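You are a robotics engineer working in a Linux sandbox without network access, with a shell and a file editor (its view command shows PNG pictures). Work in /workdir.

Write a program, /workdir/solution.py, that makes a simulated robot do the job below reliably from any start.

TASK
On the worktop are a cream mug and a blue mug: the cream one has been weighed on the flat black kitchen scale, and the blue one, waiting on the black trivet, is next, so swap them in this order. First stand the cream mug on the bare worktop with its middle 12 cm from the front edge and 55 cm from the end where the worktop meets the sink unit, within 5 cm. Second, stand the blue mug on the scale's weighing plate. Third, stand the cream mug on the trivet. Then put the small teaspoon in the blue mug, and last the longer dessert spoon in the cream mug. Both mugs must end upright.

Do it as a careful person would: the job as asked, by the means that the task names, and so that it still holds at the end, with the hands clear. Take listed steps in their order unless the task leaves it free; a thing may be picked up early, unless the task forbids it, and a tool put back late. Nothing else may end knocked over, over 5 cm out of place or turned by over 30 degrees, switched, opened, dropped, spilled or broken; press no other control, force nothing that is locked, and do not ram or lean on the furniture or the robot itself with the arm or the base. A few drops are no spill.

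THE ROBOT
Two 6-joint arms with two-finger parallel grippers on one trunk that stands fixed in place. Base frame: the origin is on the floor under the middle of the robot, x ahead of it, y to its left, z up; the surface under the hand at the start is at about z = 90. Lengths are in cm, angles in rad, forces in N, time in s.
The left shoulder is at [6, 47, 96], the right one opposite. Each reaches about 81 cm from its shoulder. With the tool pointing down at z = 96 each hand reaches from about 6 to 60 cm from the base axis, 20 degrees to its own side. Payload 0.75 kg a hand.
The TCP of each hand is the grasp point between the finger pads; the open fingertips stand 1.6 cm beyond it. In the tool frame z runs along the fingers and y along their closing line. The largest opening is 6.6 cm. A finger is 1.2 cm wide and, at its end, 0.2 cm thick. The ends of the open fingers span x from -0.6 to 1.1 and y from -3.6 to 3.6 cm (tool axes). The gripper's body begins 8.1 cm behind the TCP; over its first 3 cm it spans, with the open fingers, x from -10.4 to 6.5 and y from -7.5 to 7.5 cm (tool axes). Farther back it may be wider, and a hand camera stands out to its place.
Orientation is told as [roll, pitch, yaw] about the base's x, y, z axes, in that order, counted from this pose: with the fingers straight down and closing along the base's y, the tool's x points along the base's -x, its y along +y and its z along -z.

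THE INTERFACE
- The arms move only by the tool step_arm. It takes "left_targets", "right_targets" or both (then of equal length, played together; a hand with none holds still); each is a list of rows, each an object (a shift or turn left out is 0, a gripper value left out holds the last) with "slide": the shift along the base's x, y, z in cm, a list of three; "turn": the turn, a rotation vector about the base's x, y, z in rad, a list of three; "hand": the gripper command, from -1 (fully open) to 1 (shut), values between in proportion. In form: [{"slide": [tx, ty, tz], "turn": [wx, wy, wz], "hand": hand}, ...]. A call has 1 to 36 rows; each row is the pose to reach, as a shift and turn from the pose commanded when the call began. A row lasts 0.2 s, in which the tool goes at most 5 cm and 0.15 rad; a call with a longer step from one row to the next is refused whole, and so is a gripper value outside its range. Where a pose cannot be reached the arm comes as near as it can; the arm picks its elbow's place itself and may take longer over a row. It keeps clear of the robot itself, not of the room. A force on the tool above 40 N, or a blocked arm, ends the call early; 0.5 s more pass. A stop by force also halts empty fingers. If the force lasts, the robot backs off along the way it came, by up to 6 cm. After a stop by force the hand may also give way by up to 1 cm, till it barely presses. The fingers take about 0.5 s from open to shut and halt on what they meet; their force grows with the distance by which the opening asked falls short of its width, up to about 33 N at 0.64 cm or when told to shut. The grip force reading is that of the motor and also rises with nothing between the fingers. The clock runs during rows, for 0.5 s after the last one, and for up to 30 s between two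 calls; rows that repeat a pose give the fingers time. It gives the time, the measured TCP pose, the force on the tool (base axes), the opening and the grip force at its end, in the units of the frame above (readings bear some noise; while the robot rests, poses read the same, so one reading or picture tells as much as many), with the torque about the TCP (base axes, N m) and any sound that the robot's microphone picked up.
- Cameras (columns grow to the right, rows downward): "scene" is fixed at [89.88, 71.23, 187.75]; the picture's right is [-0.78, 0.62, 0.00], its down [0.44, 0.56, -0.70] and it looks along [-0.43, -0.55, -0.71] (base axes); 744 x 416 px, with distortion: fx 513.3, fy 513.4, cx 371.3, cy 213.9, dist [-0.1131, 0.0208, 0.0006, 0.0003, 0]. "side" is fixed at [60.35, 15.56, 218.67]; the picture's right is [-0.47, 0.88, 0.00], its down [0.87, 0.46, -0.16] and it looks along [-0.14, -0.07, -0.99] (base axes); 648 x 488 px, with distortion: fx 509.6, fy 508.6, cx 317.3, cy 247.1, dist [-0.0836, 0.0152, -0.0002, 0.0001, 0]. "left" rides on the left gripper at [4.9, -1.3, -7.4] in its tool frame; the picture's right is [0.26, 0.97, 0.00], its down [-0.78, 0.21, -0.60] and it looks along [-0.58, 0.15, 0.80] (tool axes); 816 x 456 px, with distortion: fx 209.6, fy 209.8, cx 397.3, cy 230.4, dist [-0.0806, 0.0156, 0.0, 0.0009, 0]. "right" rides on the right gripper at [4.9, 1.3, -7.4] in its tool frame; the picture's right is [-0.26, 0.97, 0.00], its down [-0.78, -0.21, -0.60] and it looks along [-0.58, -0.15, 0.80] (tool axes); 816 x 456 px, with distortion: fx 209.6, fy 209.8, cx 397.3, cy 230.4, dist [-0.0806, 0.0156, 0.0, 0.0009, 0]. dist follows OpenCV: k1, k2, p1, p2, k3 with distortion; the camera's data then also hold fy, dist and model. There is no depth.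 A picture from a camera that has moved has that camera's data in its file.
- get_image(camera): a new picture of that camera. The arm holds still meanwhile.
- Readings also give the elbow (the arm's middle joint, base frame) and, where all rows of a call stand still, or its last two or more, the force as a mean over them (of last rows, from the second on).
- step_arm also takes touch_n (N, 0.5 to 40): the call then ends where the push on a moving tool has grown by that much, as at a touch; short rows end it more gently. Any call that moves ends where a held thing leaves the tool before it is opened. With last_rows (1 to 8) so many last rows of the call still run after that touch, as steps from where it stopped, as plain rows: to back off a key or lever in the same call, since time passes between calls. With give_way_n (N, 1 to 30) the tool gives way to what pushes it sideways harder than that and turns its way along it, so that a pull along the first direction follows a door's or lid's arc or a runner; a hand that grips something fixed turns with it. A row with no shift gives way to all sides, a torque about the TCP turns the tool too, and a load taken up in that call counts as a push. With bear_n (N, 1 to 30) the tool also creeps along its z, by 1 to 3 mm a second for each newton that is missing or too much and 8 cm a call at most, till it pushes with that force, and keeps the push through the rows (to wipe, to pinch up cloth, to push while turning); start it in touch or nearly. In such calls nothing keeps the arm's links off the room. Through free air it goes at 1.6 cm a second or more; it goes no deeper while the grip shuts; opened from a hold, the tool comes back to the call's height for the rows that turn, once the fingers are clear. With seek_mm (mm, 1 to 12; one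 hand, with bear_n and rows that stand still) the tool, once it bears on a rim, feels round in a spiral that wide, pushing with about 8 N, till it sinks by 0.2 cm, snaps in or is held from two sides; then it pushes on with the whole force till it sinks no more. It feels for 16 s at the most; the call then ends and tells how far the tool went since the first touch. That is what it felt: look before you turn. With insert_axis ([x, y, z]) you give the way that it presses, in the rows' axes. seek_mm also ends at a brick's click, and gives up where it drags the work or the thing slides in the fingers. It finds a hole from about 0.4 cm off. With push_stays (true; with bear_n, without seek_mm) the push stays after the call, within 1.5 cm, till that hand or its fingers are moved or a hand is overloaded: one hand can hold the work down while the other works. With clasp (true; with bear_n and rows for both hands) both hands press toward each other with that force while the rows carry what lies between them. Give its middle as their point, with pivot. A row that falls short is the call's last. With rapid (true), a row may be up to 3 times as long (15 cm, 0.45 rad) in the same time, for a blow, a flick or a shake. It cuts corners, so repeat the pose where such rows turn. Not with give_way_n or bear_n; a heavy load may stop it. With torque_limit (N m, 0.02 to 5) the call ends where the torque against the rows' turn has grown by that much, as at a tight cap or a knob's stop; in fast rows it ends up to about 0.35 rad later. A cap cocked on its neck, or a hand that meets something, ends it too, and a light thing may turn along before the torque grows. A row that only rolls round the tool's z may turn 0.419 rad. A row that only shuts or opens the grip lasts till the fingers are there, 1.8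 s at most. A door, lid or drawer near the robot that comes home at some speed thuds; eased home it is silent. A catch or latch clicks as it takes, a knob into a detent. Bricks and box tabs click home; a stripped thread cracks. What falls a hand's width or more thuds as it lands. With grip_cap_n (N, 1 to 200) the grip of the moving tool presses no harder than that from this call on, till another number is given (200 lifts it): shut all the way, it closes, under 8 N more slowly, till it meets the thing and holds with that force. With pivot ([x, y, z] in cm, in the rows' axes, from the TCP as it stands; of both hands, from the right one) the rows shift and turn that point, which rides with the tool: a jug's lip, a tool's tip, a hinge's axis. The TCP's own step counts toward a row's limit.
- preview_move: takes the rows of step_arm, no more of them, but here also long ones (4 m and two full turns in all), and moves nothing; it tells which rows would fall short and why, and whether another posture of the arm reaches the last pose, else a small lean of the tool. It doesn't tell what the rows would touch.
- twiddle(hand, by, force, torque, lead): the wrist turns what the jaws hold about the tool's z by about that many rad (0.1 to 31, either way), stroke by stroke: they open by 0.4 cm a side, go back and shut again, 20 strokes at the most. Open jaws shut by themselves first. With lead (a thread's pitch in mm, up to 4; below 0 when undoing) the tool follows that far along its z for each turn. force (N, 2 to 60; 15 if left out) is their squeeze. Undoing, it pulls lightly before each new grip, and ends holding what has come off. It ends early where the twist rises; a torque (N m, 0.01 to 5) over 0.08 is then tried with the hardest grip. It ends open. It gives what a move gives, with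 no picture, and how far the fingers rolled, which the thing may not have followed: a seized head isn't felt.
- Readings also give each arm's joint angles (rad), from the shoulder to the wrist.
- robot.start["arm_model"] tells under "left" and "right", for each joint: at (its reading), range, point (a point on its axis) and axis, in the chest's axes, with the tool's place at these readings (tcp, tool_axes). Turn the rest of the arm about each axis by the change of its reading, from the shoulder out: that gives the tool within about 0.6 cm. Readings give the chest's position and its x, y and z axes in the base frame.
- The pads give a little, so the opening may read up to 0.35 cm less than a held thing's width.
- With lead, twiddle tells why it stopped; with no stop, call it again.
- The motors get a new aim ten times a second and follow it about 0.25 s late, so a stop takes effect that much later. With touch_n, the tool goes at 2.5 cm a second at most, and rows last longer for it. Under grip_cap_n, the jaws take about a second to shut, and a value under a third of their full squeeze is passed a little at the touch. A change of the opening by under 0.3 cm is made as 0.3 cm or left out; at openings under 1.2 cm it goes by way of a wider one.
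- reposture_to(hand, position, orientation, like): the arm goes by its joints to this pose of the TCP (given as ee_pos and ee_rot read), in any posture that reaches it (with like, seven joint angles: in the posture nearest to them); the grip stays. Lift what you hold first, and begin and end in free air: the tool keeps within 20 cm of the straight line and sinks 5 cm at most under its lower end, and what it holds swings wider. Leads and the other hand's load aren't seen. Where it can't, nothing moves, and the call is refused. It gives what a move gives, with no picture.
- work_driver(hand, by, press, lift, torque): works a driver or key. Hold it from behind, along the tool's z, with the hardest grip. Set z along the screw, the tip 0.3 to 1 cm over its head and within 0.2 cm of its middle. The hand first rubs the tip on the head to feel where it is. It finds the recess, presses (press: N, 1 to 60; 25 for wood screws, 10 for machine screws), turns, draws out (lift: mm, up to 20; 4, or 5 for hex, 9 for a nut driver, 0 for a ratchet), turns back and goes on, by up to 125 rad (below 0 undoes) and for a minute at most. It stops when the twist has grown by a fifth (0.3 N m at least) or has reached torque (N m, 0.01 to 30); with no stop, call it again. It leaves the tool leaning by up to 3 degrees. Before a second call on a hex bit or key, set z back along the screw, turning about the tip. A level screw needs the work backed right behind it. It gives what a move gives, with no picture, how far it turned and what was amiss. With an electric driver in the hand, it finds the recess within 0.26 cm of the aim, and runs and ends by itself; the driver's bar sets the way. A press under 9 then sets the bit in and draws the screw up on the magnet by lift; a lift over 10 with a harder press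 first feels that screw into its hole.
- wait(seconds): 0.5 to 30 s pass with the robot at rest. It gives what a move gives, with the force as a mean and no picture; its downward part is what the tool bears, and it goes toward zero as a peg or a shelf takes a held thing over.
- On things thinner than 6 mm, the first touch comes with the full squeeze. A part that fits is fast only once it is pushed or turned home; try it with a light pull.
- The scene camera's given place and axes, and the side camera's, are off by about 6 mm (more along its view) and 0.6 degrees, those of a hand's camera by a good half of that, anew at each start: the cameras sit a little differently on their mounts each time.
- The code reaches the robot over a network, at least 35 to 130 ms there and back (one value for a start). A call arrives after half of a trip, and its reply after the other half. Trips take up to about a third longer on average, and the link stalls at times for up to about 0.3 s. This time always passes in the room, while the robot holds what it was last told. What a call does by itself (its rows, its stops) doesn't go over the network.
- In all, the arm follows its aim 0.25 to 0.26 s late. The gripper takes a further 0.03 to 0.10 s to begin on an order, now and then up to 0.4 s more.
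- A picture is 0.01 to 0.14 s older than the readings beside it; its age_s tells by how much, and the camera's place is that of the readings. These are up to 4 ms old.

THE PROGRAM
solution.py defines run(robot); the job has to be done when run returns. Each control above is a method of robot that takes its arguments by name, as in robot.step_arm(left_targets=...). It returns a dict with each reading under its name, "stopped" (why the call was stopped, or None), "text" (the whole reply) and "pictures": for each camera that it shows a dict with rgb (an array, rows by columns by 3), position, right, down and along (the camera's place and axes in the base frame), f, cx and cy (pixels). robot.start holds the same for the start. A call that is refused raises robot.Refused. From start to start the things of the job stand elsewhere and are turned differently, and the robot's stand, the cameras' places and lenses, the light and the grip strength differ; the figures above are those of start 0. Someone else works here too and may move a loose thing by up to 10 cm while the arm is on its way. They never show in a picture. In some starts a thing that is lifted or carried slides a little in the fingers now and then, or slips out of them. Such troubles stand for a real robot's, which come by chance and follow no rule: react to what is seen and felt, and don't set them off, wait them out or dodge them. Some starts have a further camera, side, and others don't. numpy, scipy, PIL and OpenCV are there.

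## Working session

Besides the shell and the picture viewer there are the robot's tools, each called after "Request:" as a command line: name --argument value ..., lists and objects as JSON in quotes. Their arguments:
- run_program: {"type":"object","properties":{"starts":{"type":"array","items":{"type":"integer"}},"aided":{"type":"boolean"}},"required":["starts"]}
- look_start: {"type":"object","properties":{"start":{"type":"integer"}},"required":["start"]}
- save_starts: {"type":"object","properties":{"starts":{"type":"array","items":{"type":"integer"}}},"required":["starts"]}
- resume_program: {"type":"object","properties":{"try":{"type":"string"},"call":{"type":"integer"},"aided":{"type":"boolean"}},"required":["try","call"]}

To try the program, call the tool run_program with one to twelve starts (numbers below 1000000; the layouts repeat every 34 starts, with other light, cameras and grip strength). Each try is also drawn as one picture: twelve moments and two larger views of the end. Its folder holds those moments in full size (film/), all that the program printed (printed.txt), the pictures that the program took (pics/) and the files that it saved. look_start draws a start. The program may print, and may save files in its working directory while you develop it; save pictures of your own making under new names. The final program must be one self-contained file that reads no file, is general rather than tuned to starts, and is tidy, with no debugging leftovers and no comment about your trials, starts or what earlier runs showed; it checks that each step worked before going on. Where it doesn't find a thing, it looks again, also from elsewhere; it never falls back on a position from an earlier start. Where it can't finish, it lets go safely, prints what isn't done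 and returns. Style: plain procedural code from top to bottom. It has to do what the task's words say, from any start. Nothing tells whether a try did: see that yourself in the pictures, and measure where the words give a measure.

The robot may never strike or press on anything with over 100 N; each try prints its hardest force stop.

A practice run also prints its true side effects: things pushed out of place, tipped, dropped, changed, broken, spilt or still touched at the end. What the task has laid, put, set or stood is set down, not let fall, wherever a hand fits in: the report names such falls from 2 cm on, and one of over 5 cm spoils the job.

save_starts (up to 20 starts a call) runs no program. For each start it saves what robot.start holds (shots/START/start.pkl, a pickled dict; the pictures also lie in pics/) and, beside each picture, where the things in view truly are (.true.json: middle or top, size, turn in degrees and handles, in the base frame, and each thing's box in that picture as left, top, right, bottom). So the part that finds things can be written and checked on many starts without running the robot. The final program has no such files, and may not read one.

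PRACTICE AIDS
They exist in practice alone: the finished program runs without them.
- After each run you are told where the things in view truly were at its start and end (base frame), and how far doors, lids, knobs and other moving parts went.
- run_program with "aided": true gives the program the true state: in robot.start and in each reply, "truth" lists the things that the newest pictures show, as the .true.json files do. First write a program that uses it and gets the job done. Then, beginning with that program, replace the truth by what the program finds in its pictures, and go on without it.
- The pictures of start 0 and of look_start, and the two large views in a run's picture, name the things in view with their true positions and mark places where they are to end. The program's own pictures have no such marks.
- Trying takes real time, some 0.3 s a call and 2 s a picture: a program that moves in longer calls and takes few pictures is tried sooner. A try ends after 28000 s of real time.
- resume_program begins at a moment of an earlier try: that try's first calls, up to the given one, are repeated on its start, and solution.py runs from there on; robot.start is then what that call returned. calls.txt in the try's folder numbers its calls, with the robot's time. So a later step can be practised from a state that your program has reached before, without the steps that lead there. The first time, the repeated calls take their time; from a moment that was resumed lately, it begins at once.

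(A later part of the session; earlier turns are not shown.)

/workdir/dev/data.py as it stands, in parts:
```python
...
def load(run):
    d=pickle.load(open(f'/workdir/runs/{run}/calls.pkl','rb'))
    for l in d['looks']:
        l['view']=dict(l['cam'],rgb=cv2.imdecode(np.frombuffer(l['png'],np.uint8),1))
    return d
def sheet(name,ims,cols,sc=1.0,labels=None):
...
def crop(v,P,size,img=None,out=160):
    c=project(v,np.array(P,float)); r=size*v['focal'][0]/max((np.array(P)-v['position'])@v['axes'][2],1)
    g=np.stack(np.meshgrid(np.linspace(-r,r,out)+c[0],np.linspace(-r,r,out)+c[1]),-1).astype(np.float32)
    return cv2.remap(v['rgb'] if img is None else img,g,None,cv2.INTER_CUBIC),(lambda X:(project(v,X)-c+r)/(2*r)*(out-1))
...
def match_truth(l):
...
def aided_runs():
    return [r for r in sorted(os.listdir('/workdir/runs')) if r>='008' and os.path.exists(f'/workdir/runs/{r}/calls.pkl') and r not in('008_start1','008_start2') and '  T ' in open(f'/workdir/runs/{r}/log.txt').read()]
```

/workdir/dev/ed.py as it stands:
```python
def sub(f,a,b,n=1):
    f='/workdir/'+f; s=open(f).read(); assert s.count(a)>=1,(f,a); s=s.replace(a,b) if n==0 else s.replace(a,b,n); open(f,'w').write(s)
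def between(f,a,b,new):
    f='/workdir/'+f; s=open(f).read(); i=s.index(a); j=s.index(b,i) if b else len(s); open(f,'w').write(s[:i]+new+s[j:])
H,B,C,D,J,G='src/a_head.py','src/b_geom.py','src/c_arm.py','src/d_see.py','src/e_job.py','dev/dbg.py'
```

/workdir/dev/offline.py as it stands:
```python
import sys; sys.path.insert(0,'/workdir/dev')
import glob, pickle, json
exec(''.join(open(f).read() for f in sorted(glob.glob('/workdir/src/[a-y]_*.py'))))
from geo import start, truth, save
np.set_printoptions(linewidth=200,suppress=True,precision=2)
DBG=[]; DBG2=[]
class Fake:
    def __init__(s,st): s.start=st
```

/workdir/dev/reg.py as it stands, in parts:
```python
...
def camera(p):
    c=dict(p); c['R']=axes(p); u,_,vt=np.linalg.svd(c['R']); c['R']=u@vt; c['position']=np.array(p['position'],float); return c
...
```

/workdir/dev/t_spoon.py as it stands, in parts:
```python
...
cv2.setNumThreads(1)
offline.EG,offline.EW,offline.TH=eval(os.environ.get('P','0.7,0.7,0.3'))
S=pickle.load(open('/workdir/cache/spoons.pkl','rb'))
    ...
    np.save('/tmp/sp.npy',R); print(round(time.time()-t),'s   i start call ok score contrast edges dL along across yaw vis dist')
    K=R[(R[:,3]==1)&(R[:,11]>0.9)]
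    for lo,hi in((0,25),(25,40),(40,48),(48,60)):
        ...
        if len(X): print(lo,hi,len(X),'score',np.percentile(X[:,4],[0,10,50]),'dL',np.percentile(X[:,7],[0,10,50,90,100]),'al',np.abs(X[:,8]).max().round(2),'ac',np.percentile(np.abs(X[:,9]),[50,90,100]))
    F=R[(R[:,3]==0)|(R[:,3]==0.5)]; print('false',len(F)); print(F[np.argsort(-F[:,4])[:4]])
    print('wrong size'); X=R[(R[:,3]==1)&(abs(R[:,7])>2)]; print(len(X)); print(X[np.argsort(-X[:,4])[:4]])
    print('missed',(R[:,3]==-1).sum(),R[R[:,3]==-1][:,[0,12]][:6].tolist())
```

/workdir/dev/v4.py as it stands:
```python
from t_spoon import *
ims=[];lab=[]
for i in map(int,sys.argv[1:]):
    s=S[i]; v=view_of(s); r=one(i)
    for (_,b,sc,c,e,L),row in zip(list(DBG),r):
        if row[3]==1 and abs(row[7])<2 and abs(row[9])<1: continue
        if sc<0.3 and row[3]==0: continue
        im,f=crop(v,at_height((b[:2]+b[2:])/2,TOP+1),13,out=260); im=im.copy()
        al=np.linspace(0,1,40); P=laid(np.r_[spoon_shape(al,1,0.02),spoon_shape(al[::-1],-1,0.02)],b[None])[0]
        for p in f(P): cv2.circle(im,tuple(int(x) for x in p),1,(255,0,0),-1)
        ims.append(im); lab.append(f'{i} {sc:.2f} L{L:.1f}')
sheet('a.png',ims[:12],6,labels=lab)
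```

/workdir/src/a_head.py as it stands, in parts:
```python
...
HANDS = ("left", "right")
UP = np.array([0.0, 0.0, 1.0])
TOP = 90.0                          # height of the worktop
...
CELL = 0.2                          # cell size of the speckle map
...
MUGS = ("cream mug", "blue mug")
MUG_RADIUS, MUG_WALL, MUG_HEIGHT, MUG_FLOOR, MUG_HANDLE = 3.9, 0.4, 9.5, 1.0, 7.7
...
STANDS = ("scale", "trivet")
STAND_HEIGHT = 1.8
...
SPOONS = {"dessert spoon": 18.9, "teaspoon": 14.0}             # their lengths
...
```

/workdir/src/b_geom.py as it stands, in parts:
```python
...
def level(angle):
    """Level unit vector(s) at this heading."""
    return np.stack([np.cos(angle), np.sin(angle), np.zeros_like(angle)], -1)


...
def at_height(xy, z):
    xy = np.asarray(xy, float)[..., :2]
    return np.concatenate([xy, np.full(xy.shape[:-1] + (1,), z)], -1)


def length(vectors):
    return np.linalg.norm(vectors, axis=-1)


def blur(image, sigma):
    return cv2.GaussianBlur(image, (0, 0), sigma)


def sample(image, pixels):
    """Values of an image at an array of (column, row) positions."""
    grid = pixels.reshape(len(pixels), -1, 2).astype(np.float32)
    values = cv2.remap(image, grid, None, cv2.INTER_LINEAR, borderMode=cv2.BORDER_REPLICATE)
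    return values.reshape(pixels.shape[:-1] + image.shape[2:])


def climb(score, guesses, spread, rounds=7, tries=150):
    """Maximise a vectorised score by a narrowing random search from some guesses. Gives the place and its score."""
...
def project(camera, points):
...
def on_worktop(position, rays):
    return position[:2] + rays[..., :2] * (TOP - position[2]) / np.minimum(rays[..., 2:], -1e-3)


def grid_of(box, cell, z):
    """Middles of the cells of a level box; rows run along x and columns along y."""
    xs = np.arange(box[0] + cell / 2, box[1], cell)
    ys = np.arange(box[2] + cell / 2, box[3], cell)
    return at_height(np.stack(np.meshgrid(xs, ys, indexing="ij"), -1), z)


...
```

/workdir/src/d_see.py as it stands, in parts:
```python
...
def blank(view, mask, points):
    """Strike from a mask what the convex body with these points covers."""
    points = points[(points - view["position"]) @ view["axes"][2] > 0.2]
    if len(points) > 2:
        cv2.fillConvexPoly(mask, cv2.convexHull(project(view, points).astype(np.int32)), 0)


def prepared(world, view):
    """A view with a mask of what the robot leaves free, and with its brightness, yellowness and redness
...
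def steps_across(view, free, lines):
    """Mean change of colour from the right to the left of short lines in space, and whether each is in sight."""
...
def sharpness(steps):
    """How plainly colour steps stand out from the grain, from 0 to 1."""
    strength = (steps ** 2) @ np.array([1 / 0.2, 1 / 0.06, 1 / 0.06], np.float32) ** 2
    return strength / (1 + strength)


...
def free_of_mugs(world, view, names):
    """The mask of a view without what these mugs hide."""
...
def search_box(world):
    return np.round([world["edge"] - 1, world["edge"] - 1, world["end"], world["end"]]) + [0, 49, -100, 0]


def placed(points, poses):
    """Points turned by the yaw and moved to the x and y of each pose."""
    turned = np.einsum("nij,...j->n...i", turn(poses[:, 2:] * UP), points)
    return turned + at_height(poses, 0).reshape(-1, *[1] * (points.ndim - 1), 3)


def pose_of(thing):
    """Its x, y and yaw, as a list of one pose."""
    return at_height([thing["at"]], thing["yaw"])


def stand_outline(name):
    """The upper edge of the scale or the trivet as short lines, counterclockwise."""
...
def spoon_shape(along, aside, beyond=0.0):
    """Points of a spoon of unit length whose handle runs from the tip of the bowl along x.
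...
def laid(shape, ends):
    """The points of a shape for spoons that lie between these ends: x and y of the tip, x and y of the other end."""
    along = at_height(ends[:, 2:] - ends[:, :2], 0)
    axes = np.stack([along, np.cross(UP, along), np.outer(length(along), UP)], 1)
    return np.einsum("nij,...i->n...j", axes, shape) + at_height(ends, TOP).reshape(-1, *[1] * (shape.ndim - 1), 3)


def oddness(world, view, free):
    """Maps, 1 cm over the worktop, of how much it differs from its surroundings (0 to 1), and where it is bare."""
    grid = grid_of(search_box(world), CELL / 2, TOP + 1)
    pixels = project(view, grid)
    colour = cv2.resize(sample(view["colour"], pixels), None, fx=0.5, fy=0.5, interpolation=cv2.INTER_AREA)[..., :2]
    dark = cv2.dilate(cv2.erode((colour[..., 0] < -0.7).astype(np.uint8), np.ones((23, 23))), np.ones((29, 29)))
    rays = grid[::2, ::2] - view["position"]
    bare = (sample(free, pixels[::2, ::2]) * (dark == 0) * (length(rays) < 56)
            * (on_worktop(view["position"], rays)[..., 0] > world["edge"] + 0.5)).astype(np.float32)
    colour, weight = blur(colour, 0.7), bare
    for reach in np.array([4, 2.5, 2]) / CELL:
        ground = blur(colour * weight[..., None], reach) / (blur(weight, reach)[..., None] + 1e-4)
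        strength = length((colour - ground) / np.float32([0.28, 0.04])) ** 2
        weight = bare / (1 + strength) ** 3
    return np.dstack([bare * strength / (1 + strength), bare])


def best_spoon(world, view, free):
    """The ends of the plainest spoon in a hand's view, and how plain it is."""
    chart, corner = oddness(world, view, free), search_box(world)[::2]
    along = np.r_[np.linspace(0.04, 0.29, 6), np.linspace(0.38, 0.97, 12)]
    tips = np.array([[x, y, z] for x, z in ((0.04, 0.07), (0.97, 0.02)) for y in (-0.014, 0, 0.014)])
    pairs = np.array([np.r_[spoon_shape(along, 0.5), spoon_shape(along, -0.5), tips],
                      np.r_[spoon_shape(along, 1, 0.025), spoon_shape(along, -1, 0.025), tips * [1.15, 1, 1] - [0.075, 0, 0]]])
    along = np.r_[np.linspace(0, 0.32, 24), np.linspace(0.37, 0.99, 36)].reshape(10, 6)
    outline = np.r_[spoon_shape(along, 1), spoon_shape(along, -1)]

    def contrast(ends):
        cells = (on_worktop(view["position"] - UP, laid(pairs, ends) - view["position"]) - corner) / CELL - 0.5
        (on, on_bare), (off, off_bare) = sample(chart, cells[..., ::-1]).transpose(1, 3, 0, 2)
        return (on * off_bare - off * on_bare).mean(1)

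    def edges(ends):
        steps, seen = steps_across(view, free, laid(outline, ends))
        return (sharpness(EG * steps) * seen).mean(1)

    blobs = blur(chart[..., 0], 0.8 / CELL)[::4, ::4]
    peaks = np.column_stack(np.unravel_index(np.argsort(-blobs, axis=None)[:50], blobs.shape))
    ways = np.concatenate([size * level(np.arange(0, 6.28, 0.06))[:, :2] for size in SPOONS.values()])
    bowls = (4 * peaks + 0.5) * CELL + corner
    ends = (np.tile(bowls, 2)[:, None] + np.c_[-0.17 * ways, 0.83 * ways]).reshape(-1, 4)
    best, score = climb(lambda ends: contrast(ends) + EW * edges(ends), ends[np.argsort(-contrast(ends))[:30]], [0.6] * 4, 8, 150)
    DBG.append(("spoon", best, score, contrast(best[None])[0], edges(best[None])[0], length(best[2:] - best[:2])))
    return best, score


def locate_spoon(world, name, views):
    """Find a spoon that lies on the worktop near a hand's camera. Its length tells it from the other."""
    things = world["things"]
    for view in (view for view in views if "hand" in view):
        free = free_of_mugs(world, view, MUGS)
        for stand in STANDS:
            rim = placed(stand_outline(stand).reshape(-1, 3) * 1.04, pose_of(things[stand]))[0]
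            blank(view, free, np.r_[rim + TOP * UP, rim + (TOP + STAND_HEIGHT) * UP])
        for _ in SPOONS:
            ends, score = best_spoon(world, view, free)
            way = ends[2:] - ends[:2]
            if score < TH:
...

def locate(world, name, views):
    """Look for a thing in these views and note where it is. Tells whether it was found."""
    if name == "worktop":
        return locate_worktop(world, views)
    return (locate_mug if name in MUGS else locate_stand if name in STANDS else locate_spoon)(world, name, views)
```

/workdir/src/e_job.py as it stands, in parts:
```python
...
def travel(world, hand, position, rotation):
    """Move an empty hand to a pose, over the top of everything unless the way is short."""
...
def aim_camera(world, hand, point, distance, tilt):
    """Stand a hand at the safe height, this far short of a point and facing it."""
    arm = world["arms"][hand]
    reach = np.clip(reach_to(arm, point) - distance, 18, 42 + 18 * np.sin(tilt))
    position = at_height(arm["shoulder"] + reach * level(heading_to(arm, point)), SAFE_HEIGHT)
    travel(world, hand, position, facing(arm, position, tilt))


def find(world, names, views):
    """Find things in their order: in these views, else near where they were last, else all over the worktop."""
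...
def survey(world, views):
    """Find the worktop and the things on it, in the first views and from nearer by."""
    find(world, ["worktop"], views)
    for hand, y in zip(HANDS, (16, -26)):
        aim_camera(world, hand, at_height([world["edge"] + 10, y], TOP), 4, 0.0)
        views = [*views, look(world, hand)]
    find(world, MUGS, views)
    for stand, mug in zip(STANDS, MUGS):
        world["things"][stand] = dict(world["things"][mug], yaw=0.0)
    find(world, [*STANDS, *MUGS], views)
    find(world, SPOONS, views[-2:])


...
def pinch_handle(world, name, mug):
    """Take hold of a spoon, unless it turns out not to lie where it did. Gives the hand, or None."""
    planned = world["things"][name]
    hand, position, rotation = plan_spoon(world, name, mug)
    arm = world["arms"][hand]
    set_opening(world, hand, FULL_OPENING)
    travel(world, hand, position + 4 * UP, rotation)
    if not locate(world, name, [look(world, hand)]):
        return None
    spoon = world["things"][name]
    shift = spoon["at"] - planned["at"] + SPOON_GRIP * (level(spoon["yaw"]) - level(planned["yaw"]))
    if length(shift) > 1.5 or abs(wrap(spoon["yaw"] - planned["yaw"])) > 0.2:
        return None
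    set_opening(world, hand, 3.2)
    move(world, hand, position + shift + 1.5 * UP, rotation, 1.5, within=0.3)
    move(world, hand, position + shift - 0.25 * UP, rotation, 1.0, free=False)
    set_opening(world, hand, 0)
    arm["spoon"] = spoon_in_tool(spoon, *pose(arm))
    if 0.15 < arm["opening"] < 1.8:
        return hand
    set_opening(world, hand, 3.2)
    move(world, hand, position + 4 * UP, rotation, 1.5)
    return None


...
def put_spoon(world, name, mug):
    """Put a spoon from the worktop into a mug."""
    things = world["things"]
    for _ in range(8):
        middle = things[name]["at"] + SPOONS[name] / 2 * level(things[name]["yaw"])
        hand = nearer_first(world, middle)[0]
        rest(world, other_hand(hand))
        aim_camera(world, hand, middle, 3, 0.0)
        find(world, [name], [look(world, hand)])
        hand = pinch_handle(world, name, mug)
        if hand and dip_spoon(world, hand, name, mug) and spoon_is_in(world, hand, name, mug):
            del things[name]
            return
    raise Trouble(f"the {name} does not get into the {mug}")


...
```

View /workdir/v/a.png

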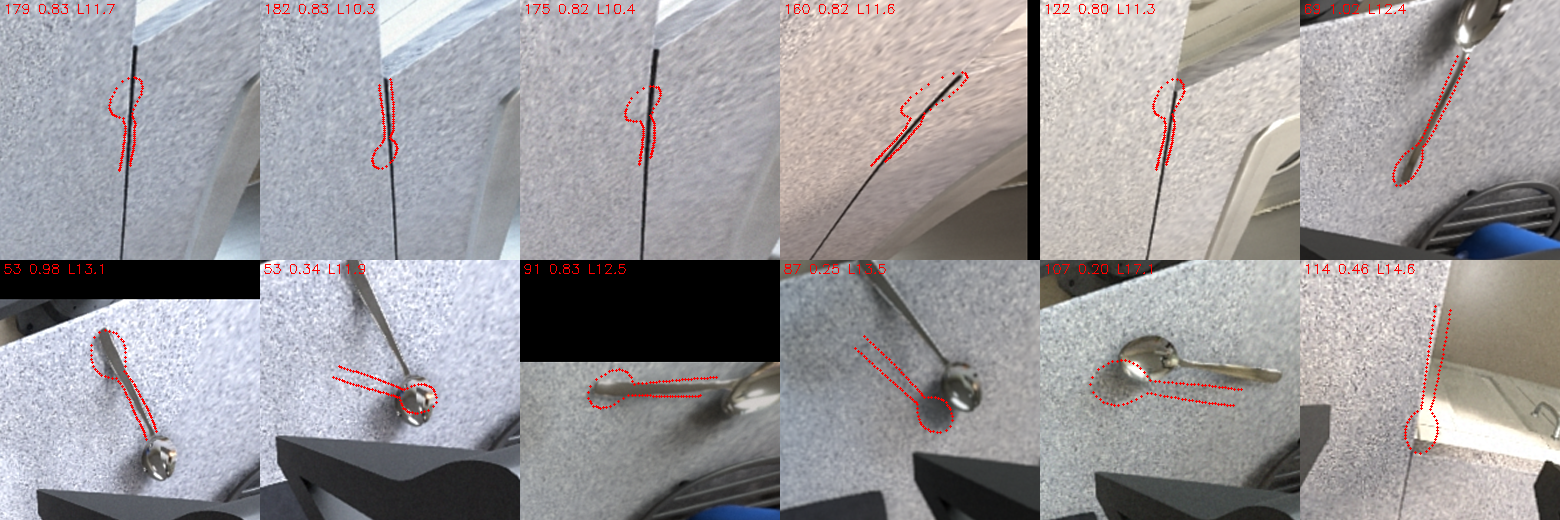

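```bash
cd /workdir/dev && python - <<'E'
from ed import *
sub(D,'+ [0, 49, -100, 0]','+ [0, 49, -100, -2]')
between(D,'    def contrast(ends):\n        cells','    blobs = blur(chart','''    past_end = at_height(grid_of((1.03, 1.19, -0.06, 0.06), 0.04, 0).reshape(-1, 3), 0.04)

    def charted(points):
        cells = (on_worktop(view["position"] - UP, points - view["position"]) - corner) / CELL - 0.5
        return np.moveaxis(sample(chart, cells[..., ::-1]), -1, 0)

    def contrast(ends):
        odd, bare = charted(laid(pairs, ends))
        return (odd[:, 0] * bare[:, 1] - odd[:, 1] * bare[:, 0]).mean(1)

    def edges(ends):
        steps, seen = steps_across(view, free, laid(outline, ends))
        return (sharpness(EG * steps) * seen).mean(1)

    def fit(ends):
        beyond = laid(past_end, ends)
        goes_on = np.maximum(charted(beyond)[0], 1 - sample(view["free"], project(view, beyond))).mean(1)
        return (contrast(ends) + EW * edges(ends) - PW * goes_on) * (length(ends[:, 2:] - ends[:, :2]) / 16) ** SW

''')
sub(D,'climb(lambda ends: contrast(ends) + EW * edges(ends), ends','climb(fit, ends')
sub(D,'    return np.dstack([bare * strength / (1 + strength), bare])','    return np.pad(np.dstack([bare * strength / (1 + strength), bare])[1:-1, 1:-1], [(1, 1), (1, 1), (0, 0)])')
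sub('dev/t_spoon.py',"offline.EG,offline.EW,offline.TH=eval(os.environ.get('P','0.7,0.7,0.3'))","offline.EG,offline.EW,offline.PW,offline.SW=eval(os.environ.get('P','0.7,0.7,0.6,0.5')); offline.TH=0.55")
sub('dev/t_spoon.py',"K=R[(R[:,3]==1)&(R[:,11]>0.9)]","K=R[(R[:,3]==1)&(R[:,11]>0.9)&(R[:,4]>0.3)]")
sub('dev/t_spoon.py',"F=R[(R[:,3]==0)|(R[:,3]==0.5)]","F=R[((R[:,3]==0)|(R[:,3]==0.5))&(R[:,7]>11.5)]")
sub('dev/t_spoon.py',"X=R[(R[:,3]==1)&(abs(R[:,7])>2)]","X=R[(R[:,3]==1)&((abs(R[:,7])>2)|(abs(R[:,8])>1.2)|(abs(R[:,9])>0.8))]")
E
export OMP_NUM_THREADS=1; python t_spoon.py
```

```text
69 s   i start call ok score contrast edges dL along across yaw vis dist
25 40 67 score [0.35 0.68 0.96] dL [-5.11 -0.62  0.17  0.43  5.94] al 1.54 ac [0.22 0.4  0.89]
40 48 45 score [0.37 0.65 0.97] dL [-0.99 -0.2   0.24  0.57  4.09] al 1.48 ac [0.21 0.42 1.15]
48 60 13 score [0.64 0.7  0.87] dL [-0.21 -0.11  0.21  0.34  1.07] al 0.77 ac [0.19 0.45 0.45]
false 159
[[ 183.      9.     93.      0.5     0.62    0.21    0.48   20.03   -0.92   -3.07  -22.5     1.     52.68]
 [ 156.     20.    116.      0.5     0.61    0.34    0.41   16.04   -7.77    0.19 -177.78    0.75   12.63]
 [ 113.     56.      0.      0.5     0.61    0.48    0.32   11.82   -8.15   -0.51 -173.75    1.     54.16]
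 [ 177.      7.    122.      0.5     0.58    0.37    0.25   19.07   -4.91    0.06 -175.29    0.93   31.56]]
wrong size
52
[[185.     9.   123.     1.     0.87   0.39   0.66  -2.33   0.17   0.2    0.27   0.75  12.45]
 [143.     2.   123.     1.     0.86   0.44   0.65  -4.11   0.28  -0.24  -1.12   0.75  13.34]
 [115.    57.     0.     1.     0.82   0.5    0.35   0.63  -1.48   0.3    0.27   0.97  41.21]
 [138.    15.   152.     1.     0.73   0.42   0.44  -2.6    1.7   -0.31   2.09   0.75  12.35]]
missed 0 []
```

```bash
cd /workdir/dev && python - <<'E'
import numpy as np
np.set_printoptions(linewidth=200,suppress=True,precision=2)
R=np.load('/tmp/sp.npy'); X=R[(R[:,3]==1)&((abs(R[:,7])>2)|(abs(R[:,8])>1.2)|(abs(R[:,9])>0.8))&(R[:,12]>20)]; print(X[np.argsort(-X[:,4])[:8]])
X=R[(R[:,3]==1)&(R[:,11]>0.9)&(R[:,12]<48)&(R[:,4]<0.7)]; print(X[np.argsort(-X[:,4])])
E
OMP_NUM_THREADS=1 python v4.py 183 113 177 115 87 107 171 106
```

```text
[[115.    57.     0.     1.     0.82   0.5    0.35   0.63  -1.48   0.3    0.27   0.97  41.21]
 [ 30.    15.     0.     1.     0.68   0.41   0.32   4.09   0.95  -1.15  -1.67   1.    43.15]
 [ 76.    38.     0.     1.     0.6    0.3    0.59  -7.45  -2.33   0.65   3.74   0.67  54.94]
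 [103.    51.     0.     1.     0.59   0.39   0.5   -4.    -0.68   0.26   7.38   0.92  38.28]
 [ 88.    44.     0.     1.     0.58   0.38   0.21   5.94   1.54   0.89   5.49   1.    38.55]
 [ 35.    17.     0.     1.     0.57   0.39   0.42  -4.08  -0.71   0.22   8.12   0.92  38.68]
 [ 37.    18.     0.     1.     0.56   0.4    0.24  -2.64   2.01  -0.11   0.48   0.75  36.31]
 [  1.     0.     0.     1.     0.51   0.35   0.49  -3.39   1.13  -0.05  -3.56   0.75  42.14]]
[[ 67.    33.     0.     1.     0.69   0.39   0.37  -0.18   0.2   -0.24   0.15   1.    39.73]
 [102.    51.     0.     1.     0.69   0.45   0.44   0.05   0.05  -0.09  -0.84   0.92  37.91]
 [ 30.    15.     0.     1.     0.68   0.41   0.32   4.09   0.95  -1.15  -1.67   1.    43.15]
 [ 23.    11.     0.     1.     0.67   0.4    0.36  -0.99   0.73   0.12   1.21   0.92  43.05]
 [137.    15.   146.     1.     0.66   0.3    0.46  -0.36  -0.05  -0.28  -0.39   1.    31.24]
 [  6.     3.     0.     1.     0.63   0.35   0.47   0.34   0.24   0.07   1.23   1.    42.7 ]
 [103.    51.     0.     1.     0.59   0.39   0.5   -4.    -0.68   0.26   7.38   0.92  38.28]
 [ 62.    31.     0.     1.     0.59   0.52   0.48  -0.4    0.01   0.21   2.41   1.    46.97]
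 [ 47.    23.     0.     1.     0.58   0.48   0.69  -0.92  -0.54   0.18   1.48   1.    36.74]
 [ 88.    44.     0.     1.     0.58   0.38   0.21   5.94   1.54   0.89   5.49   1.    38.55]
 [ 35.    17.     0.     1.     0.57   0.39   0.42  -4.08  -0.71   0.22   8.12   0.92  38.68]
 [106.    53.     0.     1.     0.56   0.35   0.37  -0.14   0.09  -0.27  -1.43   1.    41.46]
 [ 15.     7.     0.     1.     0.54   0.33   0.36  -0.09  -0.11   0.06   1.49   0.92  45.76]
 [ 33.    16.     0.     1.     0.43   0.34   0.5   -5.11  -1.21   0.44   5.03   0.92  35.92]
 [110.    55.     0.     1.     0.37   0.26   0.21  -0.38   0.23  -0.36   8.59   0.92  46.52]
 [171.     3.    21.     1.     0.35   0.25   0.31  -2.7   -0.1   -0.79  -9.69   0.92  29.32]
 [ 87.    43.     0.     1.     0.23   0.16   0.09  -0.92  -0.25   2.57  -5.31   1.    35.04]
 [ 77.    38.     0.     1.     0.17   0.13   0.03   0.72   1.84   1.49  -8.48   1.    36.96]
 [103.    51.     0.     1.     0.16   0.11   0.1   -5.96  -3.06   1.79   0.38   0.92  38.28]
 [ 35.    17.     0.     1.     0.15   0.12   0.06  -3.18  -2.26   2.45   7.86   0.92  38.68]
 [  3.     1.     0.     1.     0.12   0.11   0.02  -0.62  -1.21  -3.29  -6.72   1.    42.51]
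 [104.    52.     0.     1.     0.11   0.11   0.03  -0.75  -0.15  -1.49   2.21   1.    38.82]
 [ 23.    11.     0.     1.     0.11   0.11   0.01   0.88   2.97   1.78  -5.97   0.92  43.05]
 [177.     7.   122.     1.     0.11   0.09   0.03  -4.88  -0.61   0.35  -6.9    0.93  31.56]
 [  9.     4.     0.     1.     0.1    0.07   0.03   2.24   3.71   1.7   -6.81   1.    36.52]
 [129.     1.   121.     1.     0.1    0.09   0.02  -0.69  -1.07  -3.19  -4.7    1.    31.82]
 [ 91.    45.     0.     1.     0.09   0.1    0.02  -4.15   1.35   3.5    1.04   0.92  42.88]
 [ 62.    31.     0.     1.     0.09   0.06   0.03   4.52  -6.56   1.79  -3.61   1.    46.97]
 [  4.     2.     0.     1.     0.08   0.07   0.06  -1.2   -0.68   2.93   8.53   1.    44.33]
 [175.     7.    91.     1.     0.07   0.05   0.03  -0.68  -0.44   1.22  -4.46   1.    32.84]
 [116.    58.     0.     1.     0.06   0.05   0.03  -1.18  -0.21  -0.94   4.97   1.    44.84]
 [ 22.    11.     0.     1.     0.06   0.06   0.03  -0.66  -1.53  -2.64  -6.17   0.92  37.88]
 [ 48.    24.     0.     1.     0.06   0.06   0.02  -1.22   0.06  -1.11   4.63   1.    44.88]
 [ 92.    46.     0.     1.     0.04   0.04   0.02  -0.18  -3.94  -1.34   4.88   1.    46.23]]
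```

View /workdir/v/a.png

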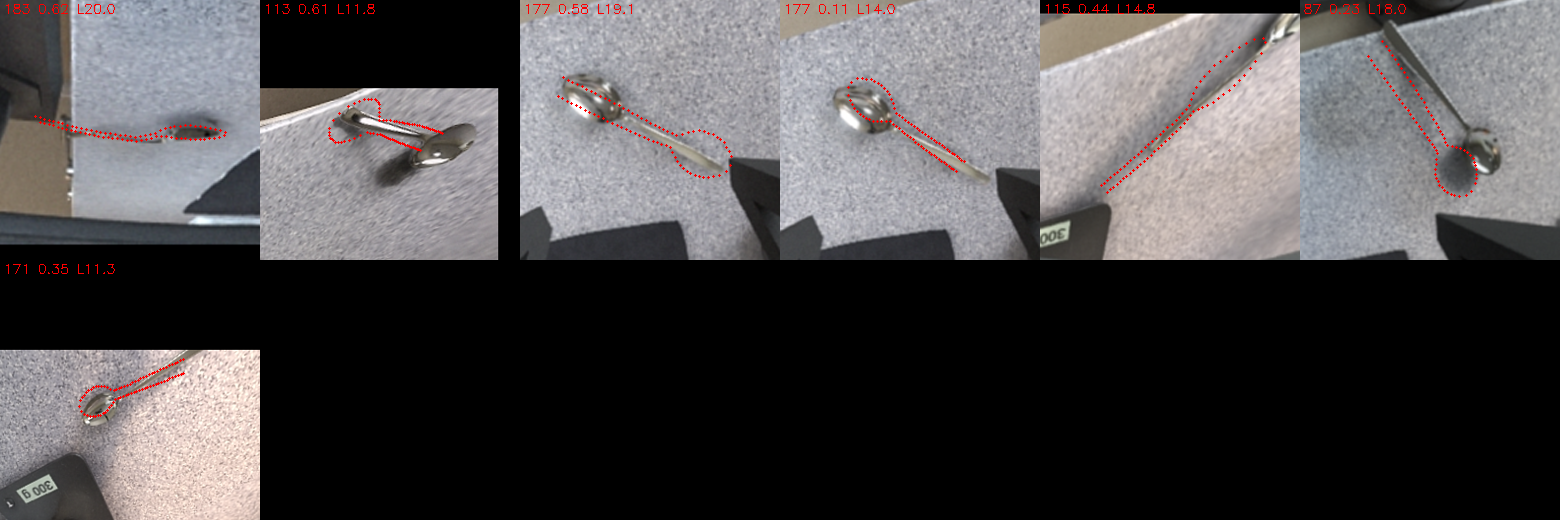

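```bash
cd /workdir/dev && python - <<'E'
from ed import *
between(D,'        beyond = laid(past_end, ends)','    blobs = blur(chart','''        goes_on = charted(laid(past_end, ends))[0].mean(1)
        return (contrast(ends) + EW * edges(ends) - PW * goes_on) * (length(ends[:, 2:] - ends[:, :2]) / 16) ** SW

''')
sub(D,'''    DBG.append(("spoon"''','''    whole = all(sample(view["free"], project(view, laid(past, best[None]))).mean() > 0.4 for past in (past_end, past_end - [1.1, 0, 0]))
    score = score * whole
    DBG.append(("spoon"''')
sub('dev/t_spoon.py',"K=R[(R[:,3]==1)&(R[:,11]>0.9)&(R[:,4]>0.3)]","K=R[(R[:,3]==1)&(R[:,11]>0.9)&(R[:,4]>0.3)]; print('good',((R[:,3]==1)&(R[:,4]>0.65)&(abs(R[:,7])<2)).sum())")
sub('dev/t_spoon.py',"[:4]","[:3]",0)
E
export OMP_NUM_THREADS=1; P=0.7,0.7,0.6,0.5 python t_spoon.py;  P=0.7,1.0,0.6,0.25 python t_spoon.py
```

```text
71 s   i start call ok score contrast edges dL along across yaw vis dist
good 108
25 40 59 score [0.38 0.75 1.  ] dL [-0.63 -0.19  0.23  0.45  5.87] al 1.45 ac [0.22 0.4  0.74]
40 48 42 score [0.37 0.67 0.98] dL [-0.99 -0.15  0.24  0.56  4.09] al 0.95 ac [0.21 0.43 1.15]
48 60 13 score [0.64 0.77 0.87] dL [-0.21 -0.11  0.25  0.4   1.07] al 0.77 ac [0.19 0.44 0.45]
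false 174
[[ 183.      9.     93.      0.5     0.61    0.22    0.47   20.18   -0.86   -3.03  -21.92    1.     52.68]
 [ 113.     56.      0.      0.5     0.58    0.46    0.29   12.44   -8.38   -0.45 -174.31    1.     54.16]
 [  55.     27.      0.      0.      0.55    0.23    0.37   19.89    0.      0.      0.      0.      0.  ]]
wrong size
23
[[ 30.    15.     0.     1.     0.68   0.41   0.32   4.09   0.95  -1.15  -1.67   1.    43.15]
 [114.    57.     0.     1.     0.38   0.2    0.19   5.87   1.45   0.72   4.04   1.    36.78]
 [ 87.    43.     0.     1.     0.23   0.16   0.09  -0.92  -0.25   2.57  -5.31   1.    35.04]]
missed 0 []
63 s   i start call ok score contrast edges dL along across yaw vis dist
good 117
25 40 60 score [0.42 0.93 1.15] dL [-0.81 -0.18  0.14  0.37  4.78] al 1.06 ac [0.22 0.39 0.73]
40 48 44 score [0.45 0.77 1.11] dL [-1.42 -0.46  0.13  0.3   0.62] al 0.97 ac [0.2  0.44 0.66]
48 60 13 score [0.82 0.95 1.08] dL [-0.29 -0.23  0.13  0.29  0.4 ] al 0.55 ac [0.17 0.41 0.43]
false 170
[[ 183.      9.     93.      0.5     0.73    0.21    0.48   20.01   -0.91   -3.07  -22.63    1.     52.68]
 [ 113.     56.      0.      0.5     0.7     0.46    0.29   12.38   -8.39   -0.44 -174.4     1.     54.16]
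 [  55.     27.      0.      0.      0.64    0.23    0.37   19.7     0.      0.      0.      0.      0.  ]]
wrong size
25
[[114.    57.     0.     1.     0.42   0.2    0.22   4.78   1.06   0.65   4.18   1.    36.78]
 [ 80.    40.     0.     1.     0.26   0.15   0.14  -2.77   5.52   1.49   5.21   0.5   54.63]
 [ 87.    43.     0.     1.     0.26   0.17   0.11  -5.44  -1.55   4.36   5.33   1.    35.04]]
missed 0 []
```

```bash
cd /workdir/dev && python - <<'E'
from ed import *
between(D,'def best_spoon(','def locate(','''def best_spoon(world, view, free):
    """The ends of the plainest spoon in a hand's view, and whether it is plain enough and wholly in sight."""
    chart, corner = oddness(world, view, free), search_box(world)[::2]
    along = np.r_[np.linspace(0.04, 0.29, 6), np.linspace(0.38, 0.97, 12)]
    tips = np.array([[x, y, z] for x, z in ((0.04, 0.07), (0.97, 0.02)) for y in (-0.014, 0, 0.014)])
    on = np.r_[spoon_shape(along, 0.5), spoon_shape(along, -0.5), tips]
    off = np.r_[spoon_shape(along, 1, 0.025), spoon_shape(along, -1, 0.025), tips * [1.15, 1, 1] - [0.075, 0, 0]]
    along = np.r_[np.linspace(0, 0.32, 24), np.linspace(0.37, 0.99, 36)].reshape(10, 6)
    outline = np.r_[spoon_shape(along, 1), spoon_shape(along, -1)]
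    past_end = grid_of((1.03, 1.19, -0.06, 0.06), 0.04, 0.04).reshape(-1, 3)

    def charted(shape, ends):
        cells = (on_worktop(view["position"] - UP, laid(shape, ends) - view["position"]) - corner) / CELL - 0.5
        return np.moveaxis(sample(chart, cells[..., ::-1]), -1, 0)

    def contrast(ends):
        (odd_on, bare_on), (odd_off, bare_off) = charted(on, ends), charted(off, ends)
        return (odd_on * bare_off - odd_off * bare_on).mean(1)

    def fit(ends):
        steps, seen = steps_across(view, free, laid(outline, ends))
        score = contrast(ends) + (sharpness(0.7 * steps) * seen).mean(1) - 0.6 * charted(past_end, ends)[0].mean(1)
        return score * (length(ends[:, 2:] - ends[:, :2]) / 16) ** 0.25

    blobs = blur(chart[..., 0], 0.8 / CELL)[::4, ::4]
    peaks = np.column_stack(np.unravel_index(np.argsort(-blobs, axis=None)[:50], blobs.shape))
    bowls = (4 * peaks + 0.5) * CELL + corner
    ways = np.concatenate([size * level(np.arange(0, 6.28, 0.06))[:, :2] for size in SPOONS.values()])
    ends = (np.tile(bowls, 2)[:, None] + np.c_[-0.17 * ways, 0.83 * ways]).reshape(-1, 4)
    best, score = climb(fit, ends[np.argsort(-contrast(ends))[:30]], [0.6] * 4, 8)
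    in_sight = sample(view["free"], project(view, laid(np.array([past_end, past_end - [1.1, 0, 0]]), best[None])))
    DBG.append(("spoon", best, score, in_sight.mean(-1).min(), length(best[2:] - best[:2])))
    return best, score > 0.72 and in_sight.mean(-1).min() > 0.4


def locate_spoon(world, name, views):
    """Find a spoon that lies on the worktop near a hand's camera. Its length tells it from the other."""
    things, along = world["things"], np.linspace(-0.05, 1.1, 20)
    for view in (view for view in views if "hand" in view):
        free = free_of_mugs(world, view, MUGS)
        for stand in STANDS:
            rim = placed(stand_outline(stand).reshape(-1, 3) * 1.04, pose_of(things[stand]))[0]
            blank(view, free, np.r_[rim + TOP * UP, rim + (TOP + STAND_HEIGHT) * UP])
        for _ in SPOONS:
            ends, plain = best_spoon(world, view, free)
            way = ends[2:] - ends[:2]
            if plain and abs(length(way) - SPOONS[name]) < 2:
                tip = ends[:2] + way * 0.3 * (1 - SPOONS[name] / length(way))
                things[name] = {"at": at_height(tip, TOP), "yaw": np.arctan2(way[1], way[0])}
                return True
            blank(view, free, laid(np.r_[spoon_shape(along, 1, 0.05), spoon_shape(along, -1, 0.05)], ends[None])[0])
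    return False


''')
sub(D,'length(rays) < 56','length(rays) < 52')
sub(J,'find(world, SPOONS, views[-2:])','find(world, SPOONS, views[::-1])')
sub(J,'''    for hand, y in zip(HANDS, (16, -26)):
        aim_camera(world, hand, at_height([world["edge"] + 10, y], TOP), 4, 0.0)''','''    for hand, y in zip(HANDS, (16, -26)):
        aim_camera(world, hand, at_height([world["edge"] + 10, y], TOP), 8, 0.0)''')
sub(J,'aim_camera(world, hand, middle, 3, 0.0)','aim_camera(world, hand, middle, 4, 0.0)')
sub(J,'travel(world, hand, position + 4 * UP, rotation)\n    if not locate','travel(world, hand, position + rotation @ [5, 0, -11], rotation)\n    if not locate')
E
cat > v1.py <<'E'
from data import *
ims=[];lab=[]
for run in sys.argv[1:]:
    d=load(run); k=0
    for l in d['looks']:
        if 'spoon_is_in' in l['where']:
            n='blue mug' if 'teaspoon' in l['things'] else 'cream mug'
            ims.append(crop(l['view'],l['things'][n]['at']+10*UP,9,out=200)[0]); lab.append(run[4:]+l['name'])
sheet('a.png',ims,8,labels=lab)
E
python v1.py 011_start7 011_start9 011_start20
```

```text
(no output)
```

View /workdir/v/a.png

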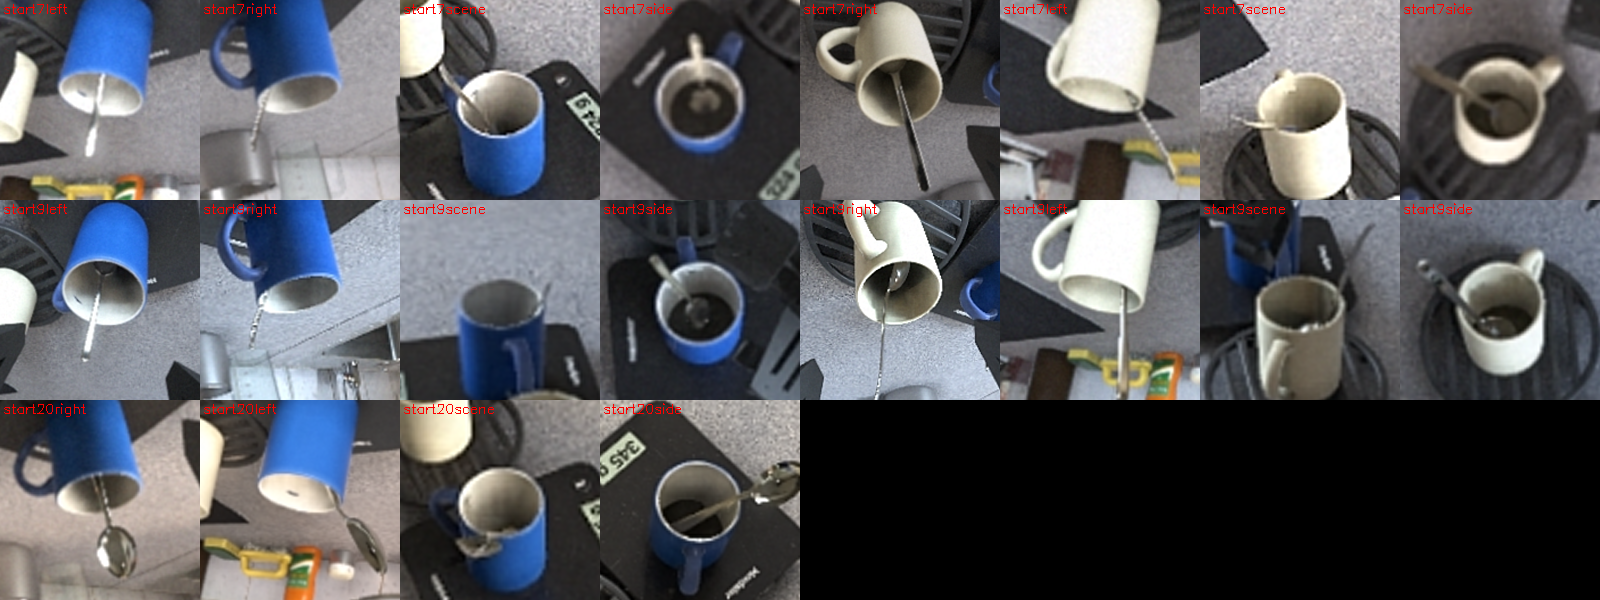

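```bash
cd /workdir/dev && python - <<'E'
from ed import *
sub(D,'def locate(world, name, views):','''def spoon_shows_in(world, name, views):
    """Whether the views agree on a stick that leans out of a mug, from its floor over its rim."""
    foot, rise = world["things"][name]["at"], np.linspace(0.8, 1.42, 20).reshape(4, 5, 1)

    def fit(sticks):
        low = foot + at_height(2.8 * np.tanh(sticks[:, 1:]), MUG_FLOOR)
        rim = foot + (MUG_RADIUS - 0.5) * level(sticks[:, 0]) + MUG_HEIGHT * UP
        lines, sums = low[:, None, None] + rise * (rim - low)[:, None, None], []
        for view in views:
            across = np.cross(rim - low, rim - view["position"])[:, None, None]
            sides = [steps_across(view, view["free"], lines + gap * across / length(across)[..., None]) for gap in (-0.2, 0.2)]
            (one, seen), (other, _) = sides
            ridge = np.maximum(sharpness(0.3 * (one - other)) - 0.5 * sharpness(0.3 * (one + other)), 0)
            sums.append([(ridge * seen).sum(1), seen.sum(1)])
        ridge, seen = np.sum(sums, axis=0)
        return ridge / (seen + 2)

    yaws = np.arange(0, 2 * np.pi, 0.05)
    sticks = np.c_[yaws, -level(yaws)[:, :2]]
    best, score = climb(fit, sticks, [0.08, 0.5, 0.5], 5)
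    DBG.append((name, best, score))
    return score > 0.3


def locate(world, name, views):''')
E
cat > t_in.py <<'E'
from data import *
for run in sys.argv[1:] or aided_runs():
    d=load(run); G=[]
    for l in d['looks']:
        if 'spoon_is_in' in l['where']:
            if G and l['call']<=G[-1][-1]['call']+1: G[-1].append(l)
            else: G.append([l])
    out=[]
    for k,g in enumerate(G):
        V=[prepared({'arms':l['arms']},l['view']) for l in g]; w={'things':g[0]['things']}
        for n in (['blue mug','cream mug'] if k==0 else ['cream mug']):
            r=[]
            for VV in (V,[v for v,l in zip(V,g) if l['name']!='side'],V[:1]):
                spoon_shows_in(w,n,VV); r.append(DBG[-1][2])
            out.append(('EMPTY' if k==0 and n=='cream mug' else n[:4])+str(np.array(r)))
    if out: print(run,len(G[0]),*out)
E
OMP_NUM_THREADS=1 python t_in.py
```

```text
008_start0 2 blue[0.18 0.18 0.08] EMPTY[0.11 0.11 0.15] crea[0.19 0.19 0.14]
009_start1 2 blue[0.17 0.17 0.17] EMPTY[0.23 0.23 0.12] crea[0.2  0.2  0.16]
009_start12 2 blue[0.19 0.19 0.04] EMPTY[0.18 0.18 0.04] crea[0.21 0.21 0.2 ]
009_start15 2 blue[0.16 0.16 0.05] EMPTY[0.29 0.29 0.12] crea[0.35 0.35 0.16]
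009_start2 2 blue[0.14 0.14 0.07] EMPTY[0.05 0.05 0.07] crea[0.3  0.3  0.31]
009_start5 2 blue[0.18 0.18 0.07] EMPTY[0.1  0.1  0.14] crea[0.24 0.24 0.37]
009_start8 2 blue[0.22 0.22 0.17] EMPTY[0.09 0.09 0.08] crea[0.08 0.08 0.11]
011_start20 4 blue[0.2  0.29 0.25] EMPTY[0.19 0.15 0.21]
011_start7 4 blue[0.29 0.27 0.28] EMPTY[0.07 0.1  0.02] crea[0.25 0.26 0.49]
011_start9 4 blue[0.25 0.25 0.59] EMPTY[0.13 0.17 0.  ] crea[0.24 0.24 0.56]
```

```bash
cd /workdir/dev && python - <<'E'
from ed import *
between(D,'def spoon_shows_in(','def locate(world, name, views):','''def spoon_shows_in(world, name, view):
    """Whether something thin breaks the plain inside of a mug, on rings just within its rim."""
    rings = np.linspace(1.7, 2.9, 7)[:, None, None] * level(np.linspace(-0.5, 7, 150))
    pixels = project(view, world["things"][name]["at"] + MUG_HEIGHT * UP + rings)
    bright = sample(view["colour"], pixels)[..., 0]
    detail = np.abs(bright - cv2.GaussianBlur(bright, (25, 1), 4)) * sample(view["free"], pixels)
    strength = np.median(maximum_filter1d(detail, 9, axis=1), axis=0)[8:-8]
    DBG.append((name, 0, strength.max(), np.median(strength), sample(view["free"], pixels).mean()))
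    return strength.max() > 0.05 + 2 * np.median(strength)


''')
E
cat > t_in.py <<'E'
from data import *
P=[];N=[]
for run in sys.argv[1:] or aided_runs():
    d=load(run); first=True; T={}
    for l in d['looks'][4:]:
        T.update(match_truth(l))
        if l['name'] not in HANDS or len(l['things'])<4 or 'carry_mug' in l['where'] or 'dip_spoon' in l['where']: continue
        own='spoon_is_in' in l['where'] and l['where'][0]=='look_round' and not prev
        prev='spoon_is_in' in l['where']
        v=None
        for n in MUGS:
            if n not in T: continue
            full=any(k in T and T[k]['tilt']>30 and length((T[k]['at']-T[n]['at'])[:2])<12 and length((T[k]['at']+SPOONS[k]/2*level(T[k]['yaw'])-T[n]['at'])[:2])<5.5 for k in SPOONS)
            to=l['view']['position']-T[n]['at']-MUG_HEIGHT*UP; el=np.degrees(np.arcsin(to[2]/length(to)))
            if el<22 or length(to)>36 or length(l['things'][n]['at']-T[n]['at'])>1: continue
            v=v or prepared({'arms':l['arms']},l['view'])
            ok=spoon_shows_in({'things':l['things']},n,v); r=[int(run.split('start')[1]),l['call'],own,el,ok,*DBG[-1][2:]]
            if r[-1]>0.9: (P if full else N).append(r)
    prev=False
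P=np.array(P,float);N=np.array(N,float)
print(P[P[:,2]>0]); print('other positives',len(P),P[:,4].mean(),np.percentile(P[:,5],[0,25,50])); print('neg',len(N),N[:,4].mean(),np.percentile(N[:,5],[50,75,90,100])); print(N[np.argsort(-N[:,5])[:6]])
E
sed -i 's/^P=\[\];N=\[\]/P=[];N=[];prev=False/' t_in.py; OMP_NUM_THREADS=1 python t_in.py
```

```text
[[  7.   116.     1.    29.59   1.     0.26   0.03   1.  ]
 [  7.   148.     1.    48.42   1.     0.46   0.07   1.  ]
 [  9.   112.     1.    48.14   1.     0.2    0.05   1.  ]
 [  9.   144.     1.    45.85   1.     0.64   0.08   1.  ]]
other positives 32 0.625 [0.01 0.06 0.18]
neg 115 0.4434782608695652 [0.1  0.14 0.18 0.36]
[[ 20.   255.     0.    37.58   1.     0.36   0.03   1.  ]
 [ 20.   291.     0.    38.07   1.     0.3    0.03   1.  ]
 [ 20.   399.     0.    38.12   1.     0.29   0.04   1.  ]
 [ 20.   147.     0.    37.92   1.     0.28   0.03   1.  ]
 [ 20.   327.     0.    38.51   1.     0.27   0.03   1.  ]
 [ 20.   183.     0.    37.98   1.     0.26   0.03   1.  ]]
```

```bash
cd /workdir/dev && sed -i 's/if r\[-1\]>0.9: (P if full else N).append(r)/if r[-1]>0.9 and not(r[0]==20 and r[1]>125): (P if full else N).append(r); (IP if full else IN).append((r[5],crop(v,T[n]["at"]+9.5*UP,5,out=130)[0]))/; s/^P=\[\];N=\[\]/IP=[];IN=[];P=[];N=[]/' t_in.py && cat >> t_in.py <<'E'
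IN.sort(key=lambda x:-x[0]); IP.sort(key=lambda x:x[0]); A=IN[:24:2]+IP[::3][:12]; sheet('a.png',[a[1] for a in A],12,labels=['%.2f'%a[0] for a in A])
E
OMP_NUM_THREADS=1 python t_in.py | tail -9 | head -3
```

```text
 [  9.   144.     1.    45.85   1.     0.64   0.08   1.  ]]
other positives 32 0.625 [0.01 0.06 0.18]
neg 97 0.44329896907216493 [0.1  0.13 0.17 0.23]
```

View /workdir/v/a.png

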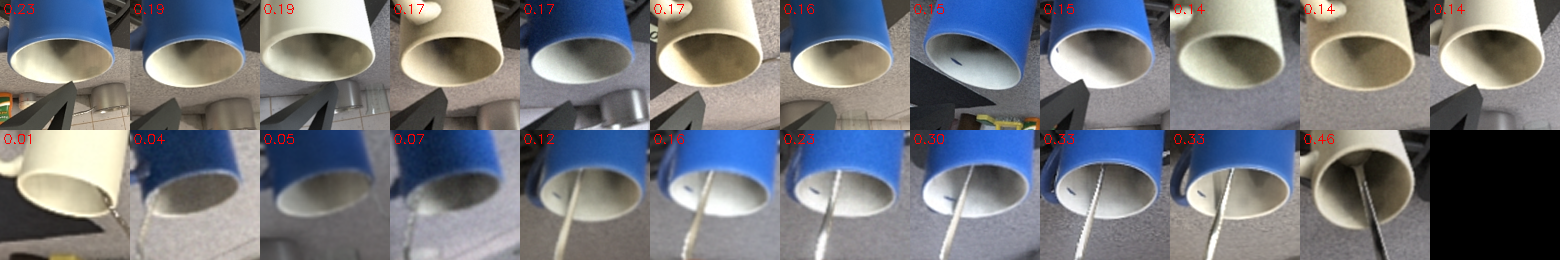

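```bash
cd /workdir/dev && python - <<'E'
from ed import *
between(D,'def spoon_shows_in(','def locate(world, name, views):','''def spoon_shows_in(world, name, view):
    """Whether something thin crosses the plain far wall inside a mug."""
    mouth = world["things"][name]["at"] + MUG_HEIGHT * UP
    away = mouth - view["position"]
    arcs = np.linspace(1.6, 2.9, 7)[:, None, None] * level(np.arctan2(away[1], away[0]) + np.linspace(-1.9, 1.9, 80))
    pixels = project(view, mouth + arcs)
    bright = sample(view["colour"], pixels)[..., 0]
    detail = np.abs(bright - cv2.GaussianBlur(bright, (15, 1), SG)) * sample(view["free"], pixels)
    strength = np.median(maximum_filter1d(detail, 9, axis=1), axis=0)[6:-6]
    DBG.append((name, 0, strength.max(), np.median(strength), sample(view["free"], pixels).mean()))
    return strength.max() > 0.03 + 2 * np.median(strength)


''')
E
sed -i 's/^IP=\[\]/import offline; offline.SG=float(os.environ["SG"]); IP=[]/' t_in.py; for g in 2 3; do SG=$g OMP_NUM_THREADS=1 python t_in.py | head -8; done
```

```text
[[  7.   116.     1.    29.59   1.     0.1    0.01   1.  ]
 [  7.   148.     1.    48.42   1.     0.29   0.02   1.  ]
 [  9.   112.     1.    48.14   0.     0.05   0.02   1.  ]
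 [  9.   144.     1.    45.85   1.     0.07   0.02   1.  ]]
other positives 32 0.625 [0.   0.02 0.07]
neg 97 0.0 [0.01 0.02 0.02 0.04]
[[ 20.    91.     0.    31.2    0.     0.04   0.01   1.  ]
 [  3.   122.     0.    33.35   0.     0.03   0.01   1.  ]
[[  7.   116.     1.    29.59   1.     0.14   0.02   1.  ]
 [  7.   148.     1.    48.42   1.     0.35   0.03   1.  ]
 [  9.   112.     1.    48.14   0.     0.07   0.03   1.  ]
 [  9.   144.     1.    45.85   1.     0.09   0.02   1.  ]]
other positives 32 0.625 [0.01 0.03 0.1 ]
neg 97 0.010309278350515464 [0.03 0.03 0.04 0.06]
[[ 20.    91.     0.    31.2    0.     0.06   0.02   1.  ]
 [  3.    78.     0.    32.13   1.     0.06   0.01   0.99]
```

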